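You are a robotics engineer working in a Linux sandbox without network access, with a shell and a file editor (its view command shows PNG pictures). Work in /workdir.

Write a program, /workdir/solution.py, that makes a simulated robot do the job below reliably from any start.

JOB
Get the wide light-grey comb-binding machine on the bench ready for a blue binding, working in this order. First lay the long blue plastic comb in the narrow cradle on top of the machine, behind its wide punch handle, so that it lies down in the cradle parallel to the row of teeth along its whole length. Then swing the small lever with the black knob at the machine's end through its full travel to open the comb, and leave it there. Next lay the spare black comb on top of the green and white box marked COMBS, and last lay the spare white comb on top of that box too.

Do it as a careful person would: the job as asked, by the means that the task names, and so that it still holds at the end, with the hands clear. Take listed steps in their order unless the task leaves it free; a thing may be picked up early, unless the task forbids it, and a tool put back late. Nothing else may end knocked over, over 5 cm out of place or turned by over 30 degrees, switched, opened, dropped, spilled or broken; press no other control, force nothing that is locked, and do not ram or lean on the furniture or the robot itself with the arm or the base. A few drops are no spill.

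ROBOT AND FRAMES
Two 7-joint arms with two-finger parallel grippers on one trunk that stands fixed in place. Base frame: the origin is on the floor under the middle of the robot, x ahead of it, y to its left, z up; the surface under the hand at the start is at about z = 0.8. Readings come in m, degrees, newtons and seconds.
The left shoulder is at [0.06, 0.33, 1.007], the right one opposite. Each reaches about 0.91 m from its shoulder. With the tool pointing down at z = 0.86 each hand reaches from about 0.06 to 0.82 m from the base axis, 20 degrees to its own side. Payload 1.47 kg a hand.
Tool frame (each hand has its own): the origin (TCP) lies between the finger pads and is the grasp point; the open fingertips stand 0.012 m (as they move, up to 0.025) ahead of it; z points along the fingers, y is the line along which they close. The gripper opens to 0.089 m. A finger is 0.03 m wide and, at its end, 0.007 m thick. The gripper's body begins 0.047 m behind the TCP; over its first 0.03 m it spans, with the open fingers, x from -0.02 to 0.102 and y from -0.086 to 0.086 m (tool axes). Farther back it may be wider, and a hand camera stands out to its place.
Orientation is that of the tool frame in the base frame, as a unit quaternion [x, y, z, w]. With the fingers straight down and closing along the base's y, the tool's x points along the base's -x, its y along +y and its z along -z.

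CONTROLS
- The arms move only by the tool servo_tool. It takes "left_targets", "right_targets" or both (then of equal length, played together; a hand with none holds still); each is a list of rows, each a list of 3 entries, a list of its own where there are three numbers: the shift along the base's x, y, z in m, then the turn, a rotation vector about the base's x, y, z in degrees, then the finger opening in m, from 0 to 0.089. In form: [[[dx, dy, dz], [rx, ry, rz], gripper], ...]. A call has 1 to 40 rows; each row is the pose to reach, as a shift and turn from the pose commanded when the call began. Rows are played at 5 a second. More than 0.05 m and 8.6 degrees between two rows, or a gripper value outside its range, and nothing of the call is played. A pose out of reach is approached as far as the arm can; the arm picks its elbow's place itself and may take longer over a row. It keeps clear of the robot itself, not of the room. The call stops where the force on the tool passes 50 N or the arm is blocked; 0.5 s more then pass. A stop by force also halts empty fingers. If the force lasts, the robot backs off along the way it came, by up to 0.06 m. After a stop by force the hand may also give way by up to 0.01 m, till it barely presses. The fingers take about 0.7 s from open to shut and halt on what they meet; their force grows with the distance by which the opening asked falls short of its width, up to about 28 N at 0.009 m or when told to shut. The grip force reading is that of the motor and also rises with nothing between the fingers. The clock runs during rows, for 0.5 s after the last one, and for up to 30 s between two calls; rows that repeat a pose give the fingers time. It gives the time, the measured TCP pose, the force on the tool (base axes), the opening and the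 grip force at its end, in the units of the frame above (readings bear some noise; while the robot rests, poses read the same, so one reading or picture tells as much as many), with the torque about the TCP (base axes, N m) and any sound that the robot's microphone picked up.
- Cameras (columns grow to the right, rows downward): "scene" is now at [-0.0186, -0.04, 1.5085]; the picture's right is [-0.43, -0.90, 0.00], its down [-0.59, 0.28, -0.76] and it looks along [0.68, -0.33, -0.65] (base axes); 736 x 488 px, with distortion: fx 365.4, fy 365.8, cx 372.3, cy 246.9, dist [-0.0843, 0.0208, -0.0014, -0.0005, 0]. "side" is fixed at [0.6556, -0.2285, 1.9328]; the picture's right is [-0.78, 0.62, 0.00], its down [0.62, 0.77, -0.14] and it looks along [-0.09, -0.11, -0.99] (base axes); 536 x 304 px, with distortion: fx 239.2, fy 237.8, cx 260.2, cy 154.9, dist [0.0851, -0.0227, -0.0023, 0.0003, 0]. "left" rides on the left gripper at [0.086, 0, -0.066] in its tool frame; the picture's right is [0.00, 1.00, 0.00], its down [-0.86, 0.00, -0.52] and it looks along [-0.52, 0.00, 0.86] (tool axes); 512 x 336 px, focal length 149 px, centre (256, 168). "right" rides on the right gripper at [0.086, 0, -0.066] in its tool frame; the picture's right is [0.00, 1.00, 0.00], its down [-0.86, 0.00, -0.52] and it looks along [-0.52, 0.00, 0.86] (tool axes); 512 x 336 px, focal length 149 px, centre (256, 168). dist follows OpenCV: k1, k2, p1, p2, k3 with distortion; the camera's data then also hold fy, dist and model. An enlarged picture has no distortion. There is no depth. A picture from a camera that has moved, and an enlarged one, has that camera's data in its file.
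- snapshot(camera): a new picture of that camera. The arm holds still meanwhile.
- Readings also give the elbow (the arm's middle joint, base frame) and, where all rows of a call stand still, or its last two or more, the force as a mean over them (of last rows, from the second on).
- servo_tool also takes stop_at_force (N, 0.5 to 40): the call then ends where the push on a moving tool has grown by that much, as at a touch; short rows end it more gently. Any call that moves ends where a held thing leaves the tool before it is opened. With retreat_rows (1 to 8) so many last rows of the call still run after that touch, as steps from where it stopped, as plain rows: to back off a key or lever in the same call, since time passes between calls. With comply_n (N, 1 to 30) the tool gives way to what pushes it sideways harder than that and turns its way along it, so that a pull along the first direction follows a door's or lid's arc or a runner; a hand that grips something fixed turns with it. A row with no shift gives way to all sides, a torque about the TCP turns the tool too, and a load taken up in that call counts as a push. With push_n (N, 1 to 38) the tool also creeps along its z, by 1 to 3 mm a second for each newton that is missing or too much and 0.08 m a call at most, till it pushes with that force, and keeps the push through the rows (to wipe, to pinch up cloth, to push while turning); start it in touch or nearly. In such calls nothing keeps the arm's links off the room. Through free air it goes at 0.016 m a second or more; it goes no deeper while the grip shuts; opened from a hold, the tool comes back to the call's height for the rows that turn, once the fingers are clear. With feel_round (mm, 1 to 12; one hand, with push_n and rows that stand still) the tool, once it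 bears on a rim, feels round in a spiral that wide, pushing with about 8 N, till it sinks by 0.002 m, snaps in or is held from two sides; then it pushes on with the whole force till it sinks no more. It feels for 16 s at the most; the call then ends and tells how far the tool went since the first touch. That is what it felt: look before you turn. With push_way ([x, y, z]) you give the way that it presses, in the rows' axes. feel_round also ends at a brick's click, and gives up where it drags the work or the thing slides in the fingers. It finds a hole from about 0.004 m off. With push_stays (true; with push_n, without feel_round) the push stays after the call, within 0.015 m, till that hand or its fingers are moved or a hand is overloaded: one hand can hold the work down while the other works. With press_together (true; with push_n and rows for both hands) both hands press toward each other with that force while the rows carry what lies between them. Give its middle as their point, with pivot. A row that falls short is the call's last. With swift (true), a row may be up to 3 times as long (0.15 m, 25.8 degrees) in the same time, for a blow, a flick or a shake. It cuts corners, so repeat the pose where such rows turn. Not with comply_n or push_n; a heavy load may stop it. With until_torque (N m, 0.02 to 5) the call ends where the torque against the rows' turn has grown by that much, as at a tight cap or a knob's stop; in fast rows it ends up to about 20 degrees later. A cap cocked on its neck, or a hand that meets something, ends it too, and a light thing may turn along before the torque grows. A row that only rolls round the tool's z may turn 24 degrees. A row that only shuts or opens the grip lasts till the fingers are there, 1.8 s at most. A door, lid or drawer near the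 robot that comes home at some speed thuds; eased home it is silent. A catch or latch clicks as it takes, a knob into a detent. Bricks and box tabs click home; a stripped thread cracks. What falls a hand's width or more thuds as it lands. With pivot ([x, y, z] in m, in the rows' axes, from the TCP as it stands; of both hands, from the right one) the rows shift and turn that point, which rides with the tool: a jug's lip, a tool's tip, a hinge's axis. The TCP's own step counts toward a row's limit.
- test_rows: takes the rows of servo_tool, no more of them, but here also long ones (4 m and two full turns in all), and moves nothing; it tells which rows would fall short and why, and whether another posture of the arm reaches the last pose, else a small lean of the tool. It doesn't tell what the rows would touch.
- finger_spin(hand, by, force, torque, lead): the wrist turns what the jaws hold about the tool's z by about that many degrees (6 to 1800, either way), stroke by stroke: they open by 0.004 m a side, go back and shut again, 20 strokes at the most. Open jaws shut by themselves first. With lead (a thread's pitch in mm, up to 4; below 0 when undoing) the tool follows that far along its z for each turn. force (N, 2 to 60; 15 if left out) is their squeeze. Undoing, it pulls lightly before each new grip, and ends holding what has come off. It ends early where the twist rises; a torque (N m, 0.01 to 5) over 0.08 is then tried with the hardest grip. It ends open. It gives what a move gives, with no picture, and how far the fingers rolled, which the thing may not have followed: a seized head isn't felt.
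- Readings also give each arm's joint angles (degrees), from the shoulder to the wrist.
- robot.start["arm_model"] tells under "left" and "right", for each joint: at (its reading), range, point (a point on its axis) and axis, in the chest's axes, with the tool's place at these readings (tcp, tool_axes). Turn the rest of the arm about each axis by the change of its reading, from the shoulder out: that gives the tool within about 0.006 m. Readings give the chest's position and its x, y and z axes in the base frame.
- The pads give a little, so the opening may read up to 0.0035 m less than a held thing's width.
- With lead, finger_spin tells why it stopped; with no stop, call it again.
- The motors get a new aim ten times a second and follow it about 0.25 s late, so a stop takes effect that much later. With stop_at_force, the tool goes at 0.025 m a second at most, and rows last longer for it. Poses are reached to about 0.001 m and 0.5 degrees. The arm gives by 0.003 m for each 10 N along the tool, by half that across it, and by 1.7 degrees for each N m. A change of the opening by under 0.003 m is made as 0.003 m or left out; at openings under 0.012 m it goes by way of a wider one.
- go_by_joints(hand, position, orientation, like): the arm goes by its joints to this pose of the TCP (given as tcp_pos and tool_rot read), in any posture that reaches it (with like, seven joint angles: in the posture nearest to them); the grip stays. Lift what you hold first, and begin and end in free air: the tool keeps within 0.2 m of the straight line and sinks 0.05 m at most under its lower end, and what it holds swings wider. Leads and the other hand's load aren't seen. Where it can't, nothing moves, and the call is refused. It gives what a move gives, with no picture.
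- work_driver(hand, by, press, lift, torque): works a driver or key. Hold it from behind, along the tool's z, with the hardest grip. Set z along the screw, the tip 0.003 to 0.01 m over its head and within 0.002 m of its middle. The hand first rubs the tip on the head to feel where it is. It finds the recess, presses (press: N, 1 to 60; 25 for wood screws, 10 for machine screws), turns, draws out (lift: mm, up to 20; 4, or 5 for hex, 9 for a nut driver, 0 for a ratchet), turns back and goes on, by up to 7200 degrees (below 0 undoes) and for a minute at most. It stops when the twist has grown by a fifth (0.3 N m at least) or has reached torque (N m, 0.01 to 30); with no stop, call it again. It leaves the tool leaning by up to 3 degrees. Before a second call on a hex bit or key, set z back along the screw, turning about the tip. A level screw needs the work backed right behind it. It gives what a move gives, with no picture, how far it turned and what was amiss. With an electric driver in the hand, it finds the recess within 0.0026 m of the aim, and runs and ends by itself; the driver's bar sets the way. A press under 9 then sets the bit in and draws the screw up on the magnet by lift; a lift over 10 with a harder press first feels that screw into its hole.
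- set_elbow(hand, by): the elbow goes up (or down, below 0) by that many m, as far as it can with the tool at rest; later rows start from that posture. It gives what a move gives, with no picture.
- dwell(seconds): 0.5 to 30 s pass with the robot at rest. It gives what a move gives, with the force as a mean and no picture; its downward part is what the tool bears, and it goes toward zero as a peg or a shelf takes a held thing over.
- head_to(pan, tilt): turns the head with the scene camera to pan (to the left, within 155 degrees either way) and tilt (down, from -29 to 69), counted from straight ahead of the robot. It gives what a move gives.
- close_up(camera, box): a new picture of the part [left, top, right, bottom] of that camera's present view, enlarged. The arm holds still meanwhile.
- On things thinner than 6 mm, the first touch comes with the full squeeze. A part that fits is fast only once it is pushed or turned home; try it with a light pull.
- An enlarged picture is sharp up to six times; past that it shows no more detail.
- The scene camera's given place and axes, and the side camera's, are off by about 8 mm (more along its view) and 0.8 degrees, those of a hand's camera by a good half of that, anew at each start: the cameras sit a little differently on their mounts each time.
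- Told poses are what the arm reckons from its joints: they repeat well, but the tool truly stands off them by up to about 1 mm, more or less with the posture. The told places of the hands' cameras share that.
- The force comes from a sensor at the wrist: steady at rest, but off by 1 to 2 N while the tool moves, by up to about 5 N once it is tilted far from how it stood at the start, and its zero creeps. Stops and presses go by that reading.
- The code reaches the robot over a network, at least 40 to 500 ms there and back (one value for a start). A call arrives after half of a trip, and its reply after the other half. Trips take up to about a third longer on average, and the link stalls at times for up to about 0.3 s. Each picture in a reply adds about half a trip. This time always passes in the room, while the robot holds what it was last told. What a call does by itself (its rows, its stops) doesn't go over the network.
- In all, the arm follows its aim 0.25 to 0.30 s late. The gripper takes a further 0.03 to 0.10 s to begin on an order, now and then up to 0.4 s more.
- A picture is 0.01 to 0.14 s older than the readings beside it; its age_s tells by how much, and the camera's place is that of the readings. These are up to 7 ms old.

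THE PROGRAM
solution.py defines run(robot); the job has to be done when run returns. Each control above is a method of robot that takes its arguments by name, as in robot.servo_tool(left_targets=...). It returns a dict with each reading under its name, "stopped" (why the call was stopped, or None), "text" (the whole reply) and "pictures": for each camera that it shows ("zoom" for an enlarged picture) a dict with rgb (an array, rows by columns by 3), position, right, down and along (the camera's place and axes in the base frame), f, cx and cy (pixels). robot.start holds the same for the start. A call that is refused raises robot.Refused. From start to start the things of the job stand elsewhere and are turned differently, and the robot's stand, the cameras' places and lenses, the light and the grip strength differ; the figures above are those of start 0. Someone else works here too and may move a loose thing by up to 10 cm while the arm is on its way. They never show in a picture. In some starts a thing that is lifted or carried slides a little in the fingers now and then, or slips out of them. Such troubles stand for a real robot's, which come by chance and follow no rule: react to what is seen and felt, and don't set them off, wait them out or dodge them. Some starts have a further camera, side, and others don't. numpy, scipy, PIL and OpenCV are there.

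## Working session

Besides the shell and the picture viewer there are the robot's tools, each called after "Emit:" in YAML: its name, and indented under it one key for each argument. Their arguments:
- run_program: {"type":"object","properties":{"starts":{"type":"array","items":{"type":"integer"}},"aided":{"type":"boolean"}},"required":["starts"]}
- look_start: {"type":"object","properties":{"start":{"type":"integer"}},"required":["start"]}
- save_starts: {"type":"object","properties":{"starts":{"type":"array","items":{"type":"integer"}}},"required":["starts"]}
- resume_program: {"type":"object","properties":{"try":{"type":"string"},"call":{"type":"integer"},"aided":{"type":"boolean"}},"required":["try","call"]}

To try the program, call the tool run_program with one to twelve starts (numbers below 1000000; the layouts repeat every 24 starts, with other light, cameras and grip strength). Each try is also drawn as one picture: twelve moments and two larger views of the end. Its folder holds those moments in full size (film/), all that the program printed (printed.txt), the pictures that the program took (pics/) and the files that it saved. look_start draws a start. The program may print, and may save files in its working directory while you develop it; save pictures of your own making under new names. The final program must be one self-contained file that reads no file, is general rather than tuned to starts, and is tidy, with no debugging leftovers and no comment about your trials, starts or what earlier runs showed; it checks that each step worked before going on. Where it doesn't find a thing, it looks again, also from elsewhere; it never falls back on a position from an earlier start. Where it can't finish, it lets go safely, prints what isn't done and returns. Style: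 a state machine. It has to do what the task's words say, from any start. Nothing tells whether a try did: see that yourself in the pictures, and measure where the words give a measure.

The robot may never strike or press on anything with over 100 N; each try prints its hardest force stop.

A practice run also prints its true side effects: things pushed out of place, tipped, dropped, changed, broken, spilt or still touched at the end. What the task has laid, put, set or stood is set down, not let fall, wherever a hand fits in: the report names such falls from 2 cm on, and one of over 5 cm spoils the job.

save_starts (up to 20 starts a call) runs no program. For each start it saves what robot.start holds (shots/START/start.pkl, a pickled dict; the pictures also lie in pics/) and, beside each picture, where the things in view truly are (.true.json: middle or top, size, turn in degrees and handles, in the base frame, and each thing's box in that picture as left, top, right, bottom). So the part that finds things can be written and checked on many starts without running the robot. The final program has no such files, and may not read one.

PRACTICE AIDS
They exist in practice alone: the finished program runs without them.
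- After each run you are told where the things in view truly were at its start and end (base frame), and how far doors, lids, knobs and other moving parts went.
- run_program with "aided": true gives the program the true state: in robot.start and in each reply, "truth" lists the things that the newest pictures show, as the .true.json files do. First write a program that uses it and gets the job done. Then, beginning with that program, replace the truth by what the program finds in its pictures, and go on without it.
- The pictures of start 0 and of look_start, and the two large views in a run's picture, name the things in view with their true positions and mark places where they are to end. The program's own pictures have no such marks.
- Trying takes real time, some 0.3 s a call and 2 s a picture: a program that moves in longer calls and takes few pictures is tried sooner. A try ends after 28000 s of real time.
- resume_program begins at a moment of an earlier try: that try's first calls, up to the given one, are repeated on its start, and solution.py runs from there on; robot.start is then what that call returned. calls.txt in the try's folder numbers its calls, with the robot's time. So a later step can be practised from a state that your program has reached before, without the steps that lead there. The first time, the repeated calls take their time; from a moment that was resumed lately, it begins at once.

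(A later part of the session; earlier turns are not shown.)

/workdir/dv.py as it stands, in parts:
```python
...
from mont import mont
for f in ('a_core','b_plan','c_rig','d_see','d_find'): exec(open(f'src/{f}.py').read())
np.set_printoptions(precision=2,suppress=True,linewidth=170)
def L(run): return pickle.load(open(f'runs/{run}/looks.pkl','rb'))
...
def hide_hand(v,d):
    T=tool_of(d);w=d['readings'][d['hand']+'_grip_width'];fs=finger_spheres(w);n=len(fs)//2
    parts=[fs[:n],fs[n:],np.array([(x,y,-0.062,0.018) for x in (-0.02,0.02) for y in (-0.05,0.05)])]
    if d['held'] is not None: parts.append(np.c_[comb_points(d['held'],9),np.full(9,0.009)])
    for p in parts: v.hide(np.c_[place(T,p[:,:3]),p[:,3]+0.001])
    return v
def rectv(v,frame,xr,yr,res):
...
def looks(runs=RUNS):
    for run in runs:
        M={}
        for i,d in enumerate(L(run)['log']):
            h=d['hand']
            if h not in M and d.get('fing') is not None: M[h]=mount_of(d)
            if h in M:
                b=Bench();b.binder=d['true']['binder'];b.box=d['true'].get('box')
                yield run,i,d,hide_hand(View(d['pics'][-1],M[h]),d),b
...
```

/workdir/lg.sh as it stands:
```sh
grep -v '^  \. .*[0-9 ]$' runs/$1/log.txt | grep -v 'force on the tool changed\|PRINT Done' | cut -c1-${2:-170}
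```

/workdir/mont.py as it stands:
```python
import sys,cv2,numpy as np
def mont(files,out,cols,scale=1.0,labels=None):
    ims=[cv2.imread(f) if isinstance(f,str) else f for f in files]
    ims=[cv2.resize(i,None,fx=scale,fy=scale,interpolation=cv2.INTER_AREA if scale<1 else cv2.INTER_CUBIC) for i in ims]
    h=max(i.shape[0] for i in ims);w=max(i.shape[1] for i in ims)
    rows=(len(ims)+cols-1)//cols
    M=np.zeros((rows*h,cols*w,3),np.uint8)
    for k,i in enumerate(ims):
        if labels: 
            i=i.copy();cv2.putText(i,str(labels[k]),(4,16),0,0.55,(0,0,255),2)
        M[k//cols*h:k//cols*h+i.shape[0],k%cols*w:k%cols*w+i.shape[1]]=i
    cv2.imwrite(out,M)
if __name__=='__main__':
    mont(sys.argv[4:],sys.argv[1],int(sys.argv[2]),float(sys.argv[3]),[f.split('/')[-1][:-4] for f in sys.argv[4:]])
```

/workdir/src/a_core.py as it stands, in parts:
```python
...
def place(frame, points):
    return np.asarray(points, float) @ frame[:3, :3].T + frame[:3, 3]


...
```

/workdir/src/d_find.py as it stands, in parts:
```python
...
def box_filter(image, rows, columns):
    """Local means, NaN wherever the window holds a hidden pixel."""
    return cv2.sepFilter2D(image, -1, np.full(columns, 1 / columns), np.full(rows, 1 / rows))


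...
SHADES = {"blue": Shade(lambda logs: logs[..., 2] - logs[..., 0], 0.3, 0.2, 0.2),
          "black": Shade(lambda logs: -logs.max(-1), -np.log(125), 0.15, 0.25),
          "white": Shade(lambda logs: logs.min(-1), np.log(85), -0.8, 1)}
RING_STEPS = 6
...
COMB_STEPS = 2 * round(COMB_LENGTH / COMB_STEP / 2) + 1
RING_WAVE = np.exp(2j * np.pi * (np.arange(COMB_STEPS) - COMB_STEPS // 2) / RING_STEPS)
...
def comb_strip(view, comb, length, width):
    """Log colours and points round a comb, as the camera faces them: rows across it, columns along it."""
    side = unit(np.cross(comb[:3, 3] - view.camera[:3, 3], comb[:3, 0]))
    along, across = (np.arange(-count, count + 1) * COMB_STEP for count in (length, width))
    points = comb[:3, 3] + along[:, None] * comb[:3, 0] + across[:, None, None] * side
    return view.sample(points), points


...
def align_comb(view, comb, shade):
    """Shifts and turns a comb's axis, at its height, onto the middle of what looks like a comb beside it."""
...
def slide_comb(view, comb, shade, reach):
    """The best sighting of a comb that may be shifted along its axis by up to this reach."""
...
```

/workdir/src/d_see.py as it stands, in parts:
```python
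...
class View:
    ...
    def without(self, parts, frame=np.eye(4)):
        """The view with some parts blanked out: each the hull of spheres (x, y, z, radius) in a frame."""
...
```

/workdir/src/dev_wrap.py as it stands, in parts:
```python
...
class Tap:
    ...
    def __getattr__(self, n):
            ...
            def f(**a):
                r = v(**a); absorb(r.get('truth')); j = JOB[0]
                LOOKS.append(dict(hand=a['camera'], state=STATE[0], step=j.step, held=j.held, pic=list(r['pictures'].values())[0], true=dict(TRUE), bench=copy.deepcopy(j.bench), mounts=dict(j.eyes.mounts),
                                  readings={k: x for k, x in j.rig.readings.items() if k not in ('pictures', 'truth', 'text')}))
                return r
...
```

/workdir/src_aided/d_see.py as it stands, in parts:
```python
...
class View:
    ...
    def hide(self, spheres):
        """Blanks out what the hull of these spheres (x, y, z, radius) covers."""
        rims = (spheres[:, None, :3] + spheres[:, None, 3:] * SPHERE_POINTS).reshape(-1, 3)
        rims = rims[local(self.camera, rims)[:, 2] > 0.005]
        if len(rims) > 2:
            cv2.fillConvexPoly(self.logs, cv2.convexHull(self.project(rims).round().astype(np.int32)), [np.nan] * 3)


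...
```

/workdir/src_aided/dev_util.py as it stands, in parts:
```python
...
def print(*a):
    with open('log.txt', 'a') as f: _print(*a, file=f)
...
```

Emit:
run_program:
  starts: [6]
  aided: true

```text
start 6: the program crashed; ended at 669 s after 318 calls; force stops 0; side effects: none; picture: runs/013_start6/film.png
truly, at the start (base frame, m): binding comb middle [0.28, -0.05, 0.806], turned 90.0 degrees; comb cradle top [0.6, -0.05, 0.875], turned -90.0 degrees; comb opening lever middle [0.59, -0.238, 0.928], turned to 0.0 degrees (shut 0.0, open 70.0); binding comb middle [0.47, 0.19, 0.806], turned 0.0 degrees; comb box middle [0.308, 0.449, 0.83], turned 91.0 degrees; binding comb middle [0.47, 0.23, 0.806], turned 0.0 degrees; comb binder lever middle [0.441, -0.05, 1.011], turned to -0.0 degrees (shut 0.0, open 55.0); comb binder middle [0.485, -0.05, 0.846], turned -90.0 degrees; ink pad middle [0.536, -0.37, 0.808], turned -90.0 degrees
truly, at the end (base frame, m): binding comb middle [0.6, -0.049, 0.881], turned -90.0 degrees; comb cradle top [0.6, -0.05, 0.875], turned -90.0 degrees; comb opening lever middle [0.517, -0.238, 0.877], turned to 70.0 degrees (shut 0.0, open 70.0); binding comb middle [0.286, 0.448, 0.866], turned 91.0 degrees; comb box middle [0.308, 0.449, 0.83], turned 91.0 degrees; binding comb middle [0.329, 0.452, 0.866], turned 91.0 degrees
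truly, parts that move: comb opening lever turns from 0 (shut) to 70 (open) degrees: 0 at the start, 0 to 70 on the way, 70 at the end; comb binder lever turns from 0 (shut) to 55 (open) degrees: -0 at the start, -0 to -0 on the way, -0 at the end; sharpener crank turns from 0 (shut) to 360 (open) degrees: 0 at the start, 0 to 0 on the way, 0 at the end; check writer lever turns from 0 (shut) to 55 (open) degrees: -0 at the start, -0 to -0 on the way, -0 at the end; time stamp print bar slides from 0 (shut) to 2 (open) mm: -0 at the start, -0 to -0 on the way, -0 at the end; seal embosser lever turns from 0 (shut) to 55 (open) degrees: -0 at the start, -0 to -0 on the way, -0 at the end; heavy stapler lever turns from 0 (shut) to 55 (open) degrees: -0 at the start, -0 to -0 on the way, -0 at the end; bench window right crank turns from 0 (shut) to 1440 (open) degrees: 0 at the start, 0 to 0 on the way, 0 at the end
lay: the box is not where it was
approach: the blue comb is not where it was
Traceback (most recent call last):
  File "solution.py", line 1672, in run
    pickle.dump(dict(log=LOOKS, start=robot.start), open('looks.pkl', 'wb'))
    ~~~~~~~~~~~^^^^^^^^^^^^^^^^^^^^^^^^^^^^^^^^^^^^^^^^^^^^^^^^^^^^^^^^^^^^^
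_pickle.PicklingError: Can't pickle <class '<run_path>.Bench'>: import of module '<run_path>' failed
```

```bash
cd /workdir && sed -i 's/bench=copy.deepcopy(j.bench)/bench=copy.deepcopy(vars(j.bench))/' src/dev_wrap.py && sh lg.sh 013_start6 | head -150
```

```text
STATE survey None 0 
  spot_binder #1 [1.0, 1.8, 0.0, 0.0, 0.0] mount[1.0,1.0] mount[1.0,1.0] votes[0.34,0.99,1.43,1.28,1.51,1.51]
STATE measure_binder None 0 
  find_binder #2 [0.5, 0.8, 0.0, -0.0, 0.0] binder[0.83,1.0]
STATE find_things blue 32 
  find_box #3 [0.4, 0.9, 0.0, -0.1, 0.0] box[0.66,0.93,0.9] box[0.97,1.0,0.89]
  find_comb #3 ('blue', None) rank[]
  find_comb #3 ('black', [-2.3, 0.2, 0.0, 0.1, 0.0]) black[0.7,0.95,0.87] black[0.32,0.96,0.13] black[0.3,0.73,0.09] black[0.32,0.74,0.16] black[0.31,0.7,0.14] rank[0.16]
  find_comb #3 ('white', [-0.2, 3.0, 0.0, 0.2, 0.0]) white[0.67,0.95,0.96] white[0.66,0.95,0.96] white[0.17,0.67,0.02] white[0.66,0.95,1.01] white[0.17,0.68,0.04] rank[0.
  find_comb #4 ('blue', [-1.2, -2.2, 0.0, 0.9, 0.0]) blue[0.6,0.95,0.6] blue[0.59,0.95,0.58] blue[0.3,0.96,0.24] blue[0.46,0.92,0.49] blue[0.59,0.95,0.55] rank[0.19,0.17,
STATE locate blue 55 
  find_comb #5 ('blue', [-2.8, -1.9, 0.0, 1.0, 0.0]) blue[0.65,0.92,0.95] blue[0.65,0.92,0.97] blue[0.44,0.94,0.76] blue[0.36,0.82,0.73] blue[0.17,0.78,0.44] rank[0.41,0.
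  find_comb #6 ('black', [-6.5, -0.4, 0.0, 2.7, 0.0]) black[0.43,0.74,0.41] black[0.44,0.74,0.46] black[0.22,0.53,0.09] black[0.21,0.5,0.11] black[0.43,0.74,0.42] rank[-0
STATE approach blue 64 
  plan_grasp #6 ('left', 0.1, 0.0, [0.0, 0.0]) 
  track_comb #7 [0.6, -1.9, 0.0, 0.7, 0.0] track[0.44,0.68,0.24,0.06] wave[0.81]
STATE take blue 75 
  feel -2.0
  track_comb #8 [0.7, -1.9, 0.0, 0.5, 0.0] track[0.2,0.32,0.0,0.06] wave[0.96]
STATE carry blue 97 
STATE aim blue 116 
  track_binder #9 [-0.1, 0.6, 0.0, 0.0, 0.0] wave[0.91] track binder[0.67,0.41]
STATE lay blue 116 
  feel -2.2
STATE locate blue 130 
   TRUE blue off [ -1.   0. -87.] tilt 0
  find_comb #10 ('blue', [-1.6, -0.7, 0.0, 0.4, 0.0]) blue[0.67,0.95,0.97] blue[0.66,0.95,1.03] blue[0.69,0.95,1.08] blue[0.67,0.95,1.0] blue[0.42,0.8,0.84] rank[-0.06,-0
  find_comb #11 ('black', [4.4, -1.9, 0.0, 0.1, 0.0]) black[0.54,0.89,0.57] black[0.16,0.79,0.09] black[0.46,0.92,0.64] black[0.56,0.89,0.63] rank[0.02,0.02,0.04]
  find_comb #12 ('white', [8.2, 3.3, 0.0, 0.1, 0.0]) white[0.52,0.9,0.94] white[0.52,0.9,0.98] white[0.54,0.9,1.02] white[0.51,0.89,0.99] rank[0.38,0.38,0.4,0.37]
STATE swing_lever lever 152 
  find_lever #13 (np.float64(0.5), 0) lever[1.4]
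  find_lever #14 (np.float64(71.0), 70) lever[1.08]
STATE locate black 188 
  find_comb #15 ('black', [-0.5, -1.3, 0.0, -0.3, 0.0]) black[0.66,0.92,0.8] rank[0.13]
  find_box #16 [-0.5, -0.4, 0.0, -0.3, 0.0] box[0.6,1.0,0.91] box[0.99,0.93,0.89]
  find_comb #17 ('blue', None) rank[]
  find_comb #18 ('white', [0.5, 1.8, 0.0, 0.2, 0.0]) white[0.64,0.92,1.0] white[0.65,0.92,1.08] white[0.65,0.92,1.07] white[0.41,0.95,0.74] white[0.52,0.87,0.95] rank[0.8
STATE approach black 207 
  plan_grasp #18 ('left', 0.32, -0.04, [0.0, 0.0]) 
  track_comb #19 [-0.3, -0.4, 0.0, -0.6, 0.0] track[0.41,0.62,0.72,0.18] wave[0.81]
STATE take black 221 
  feel -2.0
  track_comb #20 [-0.8, -1.6, 0.0, -0.4, 0.0] track[0.19,0.31,0.95,0.18] wave[0.7]
STATE carry black 242 
STATE lay black 248 
  feel 0.4
  box_is_there #21 False box there[0.42,0.3,0.35]
PRINT lay: the box is not where it was
STATE recover black 263 
STATE locate_box black 268 
  find_box #22 [-0.7, 0.6, 0.0, -0.1, 0.0] box[0.52,0.83,0.85] box[0.97,0.83,0.87]
STATE carry black 274 
STATE lay black 279 
  feel -0.0
  box_is_there #23 True box there[0.53,0.3,0.62]
STATE locate black 297 
  find_comb #24 ('black', [68.1, -1.9, 0.0, 0.6, 0.0]) black[0.64,0.92,0.81] black[0.66,0.92,0.86] black[0.57,0.9,0.84] black[0.46,0.94,0.79] black[0.18,0.77,0.34] rank[0
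  find_comb #25 ('black', [3.7, -1.1, 0.0, -0.9, 0.0]) black[0.63,0.85,0.95] black[0.22,0.56,0.17] black[0.22,0.56,0.17] black[0.62,0.85,0.9] black[0.18,0.48,0.45] rank[0
  find_comb #26 ('black', [2.6, -1.7, 0.0, -1.5, 0.0]) black[0.66,0.92,0.9] black[0.66,0.92,0.87] black[0.64,0.92,0.83] black[0.46,0.94,0.73] black[0.24,0.89,0.42] rank[0
  find_box #27 [0.8, -0.5, 0.0, -0.2, 0.0] box[0.45,1.0,0.81] box[0.98,1.0,0.83]
  find_comb #28 ('white', [23.8, 1.7, 0.0, 1.5, 0.0]) white[0.57,0.79,1.11] white[0.58,0.8,1.11] white[0.57,0.8,1.01] white[0.53,0.77,1.03] white[0.57,0.79,1.1] rank[0.13
STATE locate white 320 
  find_comb #29 ('white', [3.5, 0.2, 0.0, 0.2, 0.0]) white[0.7,0.94,1.1] white[0.67,0.94,0.96] white[0.65,0.94,1.02] white[0.48,0.93,0.82] white[0.45,0.91,0.81] rank[0.83
  find_box #30 None box[1.0,0.37,0.83] box[0.81,0.37,0.78]
  find_comb #31 ('blue', None) blue[0.25,0.36,0.9] blue[0.25,0.36,0.91] blue[0.25,0.36,0.91] blue[0.22,0.33,0.9] rank[]
  find_comb #32 ('black', None) black[0.17,0.36,0.19] black[0.15,0.3,0.37] black[0.16,0.37,0.1] black[0.15,0.32,0.22] rank[]
STATE approach white 335 
  plan_grasp #32 ('left', 0.0, 0.0, [0.0, 0.0]) 
  track_comb #33 [-1.7, 1.0, 0.0, 0.3, 0.0] track[0.46,0.68,0.0,0.12] wave[0.98]
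STATE take white 351 
  feel -2.2
  track_comb #34 [-1.9, 0.7, 0.0, 0.2, 0.0] track[0.16,0.32,0.0,0.06] wave[0.97]
STATE carry white 373 
STATE lay white 377 
  feel -0.0
  box_is_there #35 True box there[0.99,0.33,0.21]
STATE locate white 395 
  find_comb #36 ('white', [2.2, -0.1, 0.0, 0.5, 0.0]) white[0.68,0.92,0.96] white[0.68,0.92,1.07] white[0.7,0.92,1.1] white[0.68,0.92,1.07] white[0.17,0.94,0.03] rank[0.1
  find_box #37 [0.1, 30.8, 0.0, -0.6, 0.0] box[0.86,1.0,0.53]
  find_comb #38 ('black', [-19.5, -2.7, 0.0, -2.0, 0.0]) black[0.64,0.92,0.85] black[0.62,0.92,0.77] black[0.47,0.9,0.48] rank[0.48,0.45,0.48]
STATE review None 403 
  find_comb #39 ('blue', [-96.1, -1.6, 0.0, -1.0, 0.0]) blue[0.66,0.94,0.95] blue[0.68,0.94,1.02] blue[0.38,0.89,0.72] blue[0.45,0.91,0.87] blue[0.37,0.88,0.75] rank[-0.0
  find_comb #40 ('blue', [-0.8, -0.4, 0.0, 0.2, 0.0]) blue[0.69,0.94,1.1] blue[0.38,0.57,1.01] blue[0.31,0.57,0.59] blue[0.37,0.56,1.01] blue[0.69,0.94,1.11] rank[-0.06,-
  find_comb #41 ('blue', [-86.5, -1.5, 0.0, 0.9, 0.0]) blue[0.68,0.94,1.1] blue[0.67,0.94,1.01] blue[0.43,0.91,0.77] blue[0.39,0.89,0.82] blue[0.67,0.94,1.05] rank[-0.07,
STATE locate blue 443 
  find_comb #42 ('blue', [-0.7, -0.3, 0.0, 0.2, 0.0]) blue[0.69,0.94,1.11] blue[0.35,0.59,0.95] blue[0.62,0.93,1.02] blue[0.26,0.56,0.45] blue[0.29,0.54,0.98] rank[-0.06,
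  find_comb #43 ('blue', [-84.0, -1.8, 0.0, 0.9, 0.0]) blue[0.69,0.94,1.07] blue[0.41,0.9,0.84] blue[0.69,0.94,1.09] blue[0.34,0.88,0.7] blue[0.39,0.89,0.83] rank[-0.06,-
  find_comb #44 ('blue', [-0.6, -0.6, 0.0, 0.2, 0.0]) blue[0.68,0.94,1.11] blue[0.33,0.57,0.94] blue[0.23,0.56,0.56] blue[0.63,0.94,1.04] blue[0.65,0.95,1.07] rank[-0.07,
STATE review None 463 
  find_comb #45 ('blue', [-86.4, -1.4, 0.0, 1.2, 0.0]) blue[0.68,0.94,1.06] blue[0.68,0.94,1.04] blue[0.67,0.94,1.0] blue[0.42,0.91,0.77] blue[0.39,0.89,0.79] rank[-0.08,
  find_comb #46 ('blue', [-0.6, -0.5, 0.0, 0.4, 0.0]) blue[0.69,0.94,1.11] blue[0.35,0.58,0.94] blue[0.29,0.54,0.92] blue[0.65,0.94,1.04] blue[0.24,0.56,0.65] rank[-0.06,
  find_comb #47 ('blue', [-92.7, -0.8, 0.0, -0.8, 0.0]) blue[0.69,0.94,1.09] blue[0.69,0.94,1.04] blue[0.69,0.94,1.03] blue[0.45,0.91,0.77] blue[0.36,0.89,0.66] rank[-0.0
STATE locate blue 484 
  find_comb #48 ('blue', [0.3, -0.2, 0.0, 0.2, 0.0]) blue[0.66,0.94,0.97] blue[0.37,0.58,0.9] blue[0.26,0.48,0.69] blue[0.66,0.94,0.96] blue[0.64,0.94,0.96] rank[-0.06,-0
  find_comb #49 ('blue', [-1.9, -1.3, 0.0, 0.4, 0.0]) blue[0.67,0.94,1.0] blue[0.62,0.94,0.91] blue[0.67,0.94,0.96] blue[0.68,0.94,1.06] blue[0.44,0.91,0.85] rank[-0.07,-
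STATE review None 499 
  find_comb #50 ('blue', [-86.7, -1.2, 0.0, -1.2, 0.0]) blue[0.67,0.94,0.96] blue[0.67,0.94,0.98] blue[0.68,0.94,1.0] blue[0.39,0.89,0.81] blue[0.4,0.9,0.8] rank[-0.06,-0
  find_comb #51 ('blue', [-0.9, -0.4, 0.0, 0.1, 0.0]) blue[0.7,0.94,1.11] blue[0.36,0.58,0.97] blue[0.33,0.57,0.96] blue[0.23,0.56,0.49] blue[0.65,0.94,1.04] rank[-0.05,-
  find_comb #52 ('blue', [84.1, -1.4, 0.0, 0.8, 0.0]) blue[0.69,0.94,1.07] blue[0.68,0.94,1.0] blue[0.5,0.92,0.89] blue[0.39,0.89,0.73] blue[0.67,0.94,1.0] rank[-0.07,-0.
STATE locate blue 521 
  find_comb #53 ('blue', [-77.1, -1.2, 0.0, 0.8, 0.0]) blue[0.63,0.9,1.06] blue[0.29,0.56,0.89] blue[0.62,0.9,0.95] blue[0.39,0.71,0.84] blue[0.53,0.92,0.84] rank[-0.08,-
  find_comb #54 ('blue', [125.7, -0.1, 0.0, -0.1, 0.0]) blue[0.69,0.95,1.09] blue[0.34,0.6,0.91] blue[0.61,0.94,1.01] blue[0.31,0.57,0.88] blue[0.19,0.43,0.81] rank[-0.07
  find_comb #55 ('blue', [-49.5, -1.5, 0.0, 2.8, 0.0]) blue[0.56,0.84,0.98] blue[0.5,0.73,1.03] blue[0.36,0.53,1.1] blue[0.37,0.55,0.97] blue[0.45,0.66,0.98] rank[-0.09,-
STATE approach blue 545 
  plan_grasp #55 ('left', 3.03, -0.12, [30.0, 0.0]) 
  track_comb #56 None track[0.07,0.12,4.53,0.59]
PRINT approach: the blue comb is not where it was
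STATE recover blue 565 
STATE locate blue 570 
  find_comb #57 ('blue', [1.0, -2.8, 0.0, 0.5, 0.0]) blue[0.68,0.93,1.01] blue[0.69,0.93,1.09] blue[0.47,0.87,0.87] blue[0.21,0.51,0.81] rank[-0.06,-0.05,-0.06]
  find_comb #58 ('blue', [1.1, -2.5, 0.0, 0.6, 0.0]) blue[0.66,0.93,1.03] blue[0.66,0.93,1.02] blue[0.38,0.83,0.84] blue[0.31,0.94,0.64] blue[0.67,0.93,1.04] rank[-0.07,-
STATE review None 586 
  find_comb #59 ('blue', [80.5, -1.7, 0.0, 0.8, 0.0]) blue[0.65,0.93,1.02] blue[0.66,0.93,1.04] blue[0.65,0.93,0.99] blue[0.4,0.84,0.87] blue[0.29,0.94,0.54] rank[-0.08,-
  find_comb #60 ('blue', [-0.7, -0.5, 0.0, 0.3, 0.0]) blue[0.64,0.9,0.99] blue[0.31,0.58,0.85] blue[0.62,0.89,1.02] blue[0.25,0.52,0.91] blue[0.66,0.91,1.09] rank[-0.04,-
  find_comb #61 ('blue', [-63.6, -1.8, 0.0, 0.2, 0.0]) blue[0.68,0.94,1.05] blue[0.69,0.94,1.09] blue[0.46,0.92,0.77] blue[0.67,0.94,0.99] blue[0.46,0.91,0.85] rank[-0.07
STATE locate blue 620 
  find_comb #62 ('blue', [0.7, -1.2, 0.0, 0.5, 0.0]) blue[0.65,0.91,1.0] blue[0.56,0.89,0.9] blue[0.5,0.87,0.88] blue[0.65,0.92,0.96] blue[0.28,0.53,0.86] rank[-0.05,-0.0
  find_comb #63 ('blue', [-1.7, -0.6, 0.0, 0.5, 0.0]) blue[0.67,0.94,0.96] blue[0.68,0.94,0.98] blue[0.67,0.94,0.99] blue[0.38,0.9,0.7] blue[0.43,0.9,0.85] rank[-0.02,-0.
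STATE review None 634 
  find_comb #64 ('blue', [-87.4, -1.8, 0.0, 1.1, 0.0]) blue[0.67,0.94,0.96] blue[0.67,0.94,0.97] blue[0.68,0.94,0.99] blue[0.39,0.89,0.73] blue[0.35,0.87,0.76] rank[-0.05
  find_comb #65 ('blue', [0.8, -0.7, 0.0, -0.0, 0.0]) blue[0.65,0.94,0.96] blue[0.35,0.61,0.81] blue[0.35,0.57,0.94] blue[0.6,0.93,0.9] blue[0.64,0.94,0.95] rank[-0.07,-0
  find_comb #66 ('blue', [0.8, 0.2, 0.0, 0.1, 0.0]) blue[0.67,0.94,0.97] blue[0.66,0.94,0.96] blue[0.68,0.94,1.01] blue[0.4,0.9,0.75] blue[0.36,0.88,0.72] rank[-0.05,-0.0
STATE finish None 658 
```

```bash
cd /workdir && python3 - <<'EOF'
s=open('dv.py').read()
s=s.replace("for f in ('a_core'","DBG=[]\nfor f in ('a_core'")
s=s.replace("    for p in parts: v.hide(np.c_[place(T,p[:,:3]),p[:,3]+0.001])\n    return v","    return v.without([p+[0,0,0,0.001] for p in parts],T)")
s=s.replace("b.box=d['true'].get('box')","b.loose={'box':d['true']['box']}")
open('dv.py','w').write(s)
EOF
cat > stat2.py <<'EOF'
from dv import *
def paleness(view, comb):
    logs, _ = comb_strip(view, comb, COMB_STEPS // 2, 9)
    grey = logs[..., 1]
    row = 5 + np.argmax(np.abs(np.nan_to_num(grey[5:14] - box_filter(grey[5:14], 1, RING_STEPS + 1)) @ RING_WAVE))
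    peaks = ndimage.maximum_filter1d(grey[row], RING_STEPS + 1)
    return np.nanmedian(peaks - np.fmin(grey[row - 5], grey[row + 5])),np.nanmedian(peaks),np.nanmedian(grey[7:12].mean(0))
R=collections.defaultdict(list)
for run,i,d,v,b in looks():
    if d['tag'] in('wide','inspect'):
        for c in('black','white'):
            if d['tag']=='inspect' and d['step']!=c and not(d['step']=='black' and run.endswith('17')): continue
            T=d['true'][c];where='box' if T[2,3]>0.85 else 'bench'
            for sh in ('black','white'):
                A=align_comb(v,T,SHADES[sh]);R[c,where,sh].append((*paleness(v,A),slide_comb(v,A,SHADES[sh],0).fit))
for k,a in sorted(R.items()):
    a=np.array(a);print(k);print('  ',a[:,0].round(2),'\n  ',(np.exp(a[:,1])-15).round(),'\n  ',(np.exp(a[:,2])-15).round(),'\n  ',a[:,3].round(2))
EOF
python3 stat2.py
```

```text
('black', 'bench', 'black')
   [-0.47 -0.35 -0.62 -0.55 -0.49 -0.36 -0.53 -0.27 -0.36 -0.65 -0.38] 
   [ 89. 107.  44.  88.  81. 105. 100. 107.  98.  61.  85.] 
   [21. 22. 16. 30. 39. 34. 35. 40. 31. 16. 22.] 
   [0.65 0.69 0.68 0.72 0.68 0.72 0.68 0.68 0.7  0.7  0.67]
('black', 'bench', 'white')
   [-0.52 -0.44 -0.77 -0.51 -0.55 -0.41 -0.45 -0.41 -0.46 -0.63 -0.54] 
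   [ 88. 101.  33.  87.  75. 101. 103.  95.  95.  59.  77.] 
   [68. 72. 79. 76. 78. 79. 88. 90. 80. 53. 69.] 
   [ 0.56  0.61 -0.2   0.61  0.56  0.63  0.6   0.58  0.59 -0.05  0.57]
('black', 'box', 'black')
   [ 0.04  0.07  0.2  -0.04 -0.15  0.11 -0.11 -0.21] 
   [ 63. 118. 104.  69. 134. 119. 121.  74.] 
   [33. 56. 45. 33. 30. 48. 49. 23.] 
   [0.5  0.65 0.51 0.5  0.59 0.63 0.57 0.55]
('black', 'box', 'white')
   [0.49 0.03 0.33 0.54 0.16 0.1  0.37 0.37] 
   [111. 138. 107. 113. 178. 120. 135. 114.] 
   [123.  79. 156. 128. 163.  94. 160. 121.] 
   [0.15 0.18 0.26 0.16 0.18 0.12 0.19 0.14]
('white', 'bench', 'black')
   [0.37 0.37 0.64 0.38 0.36 0.31 0.32 0.38 0.15 0.08 0.58 0.36] 
   [236. 230. 173. 237. 238. 253. 238. 248. 121. 117. 185. 216.] 
   [159. 172.  75. 157. 164. 208. 178. 178.  61.  62.  89. 145.] 
   [-0.04 -0.16  0.43 -0.19 -0.15 -0.17 -0.19 -0.16  0.72  0.66  0.14  0.07]
('white', 'bench', 'white')
   [0.42 0.38 0.67 0.4  0.38 0.32 0.3  0.35 0.35 0.28 0.57 0.38] 
   [235. 230. 165. 237. 239. 253. 233. 245. 138. 138. 180. 217.] 
   [175. 177. 115. 172. 167. 197. 181. 184.  81.  84. 113. 160.] 
   [0.67 0.7  0.66 0.66 0.67 0.69 0.65 0.7  0.52 0.5  0.63 0.67]
('white', 'box', 'black')
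   [0.95 0.83 1.07 0.86 0.62 0.84 1.08 0.93] 
   [228. 228. 224. 210. 228. 231. 248. 176.] 
   [ 92. 103.  90.  91. 135. 100. 109.  84.] 
   [0.31 0.44 0.29 0.35 0.09 0.42 0.23 0.19]
('white', 'box', 'white')
   [0.89 0.86 1.21 0.93 0.62 0.86 0.97 0.95] 
   [210. 229. 249. 215. 227. 229. 247. 187.] 
   [154. 148. 166. 155. 159. 150. 160. 127.] 
   [0.64 0.6  0.59 0.61 0.56 0.61 0.7  0.57]
```

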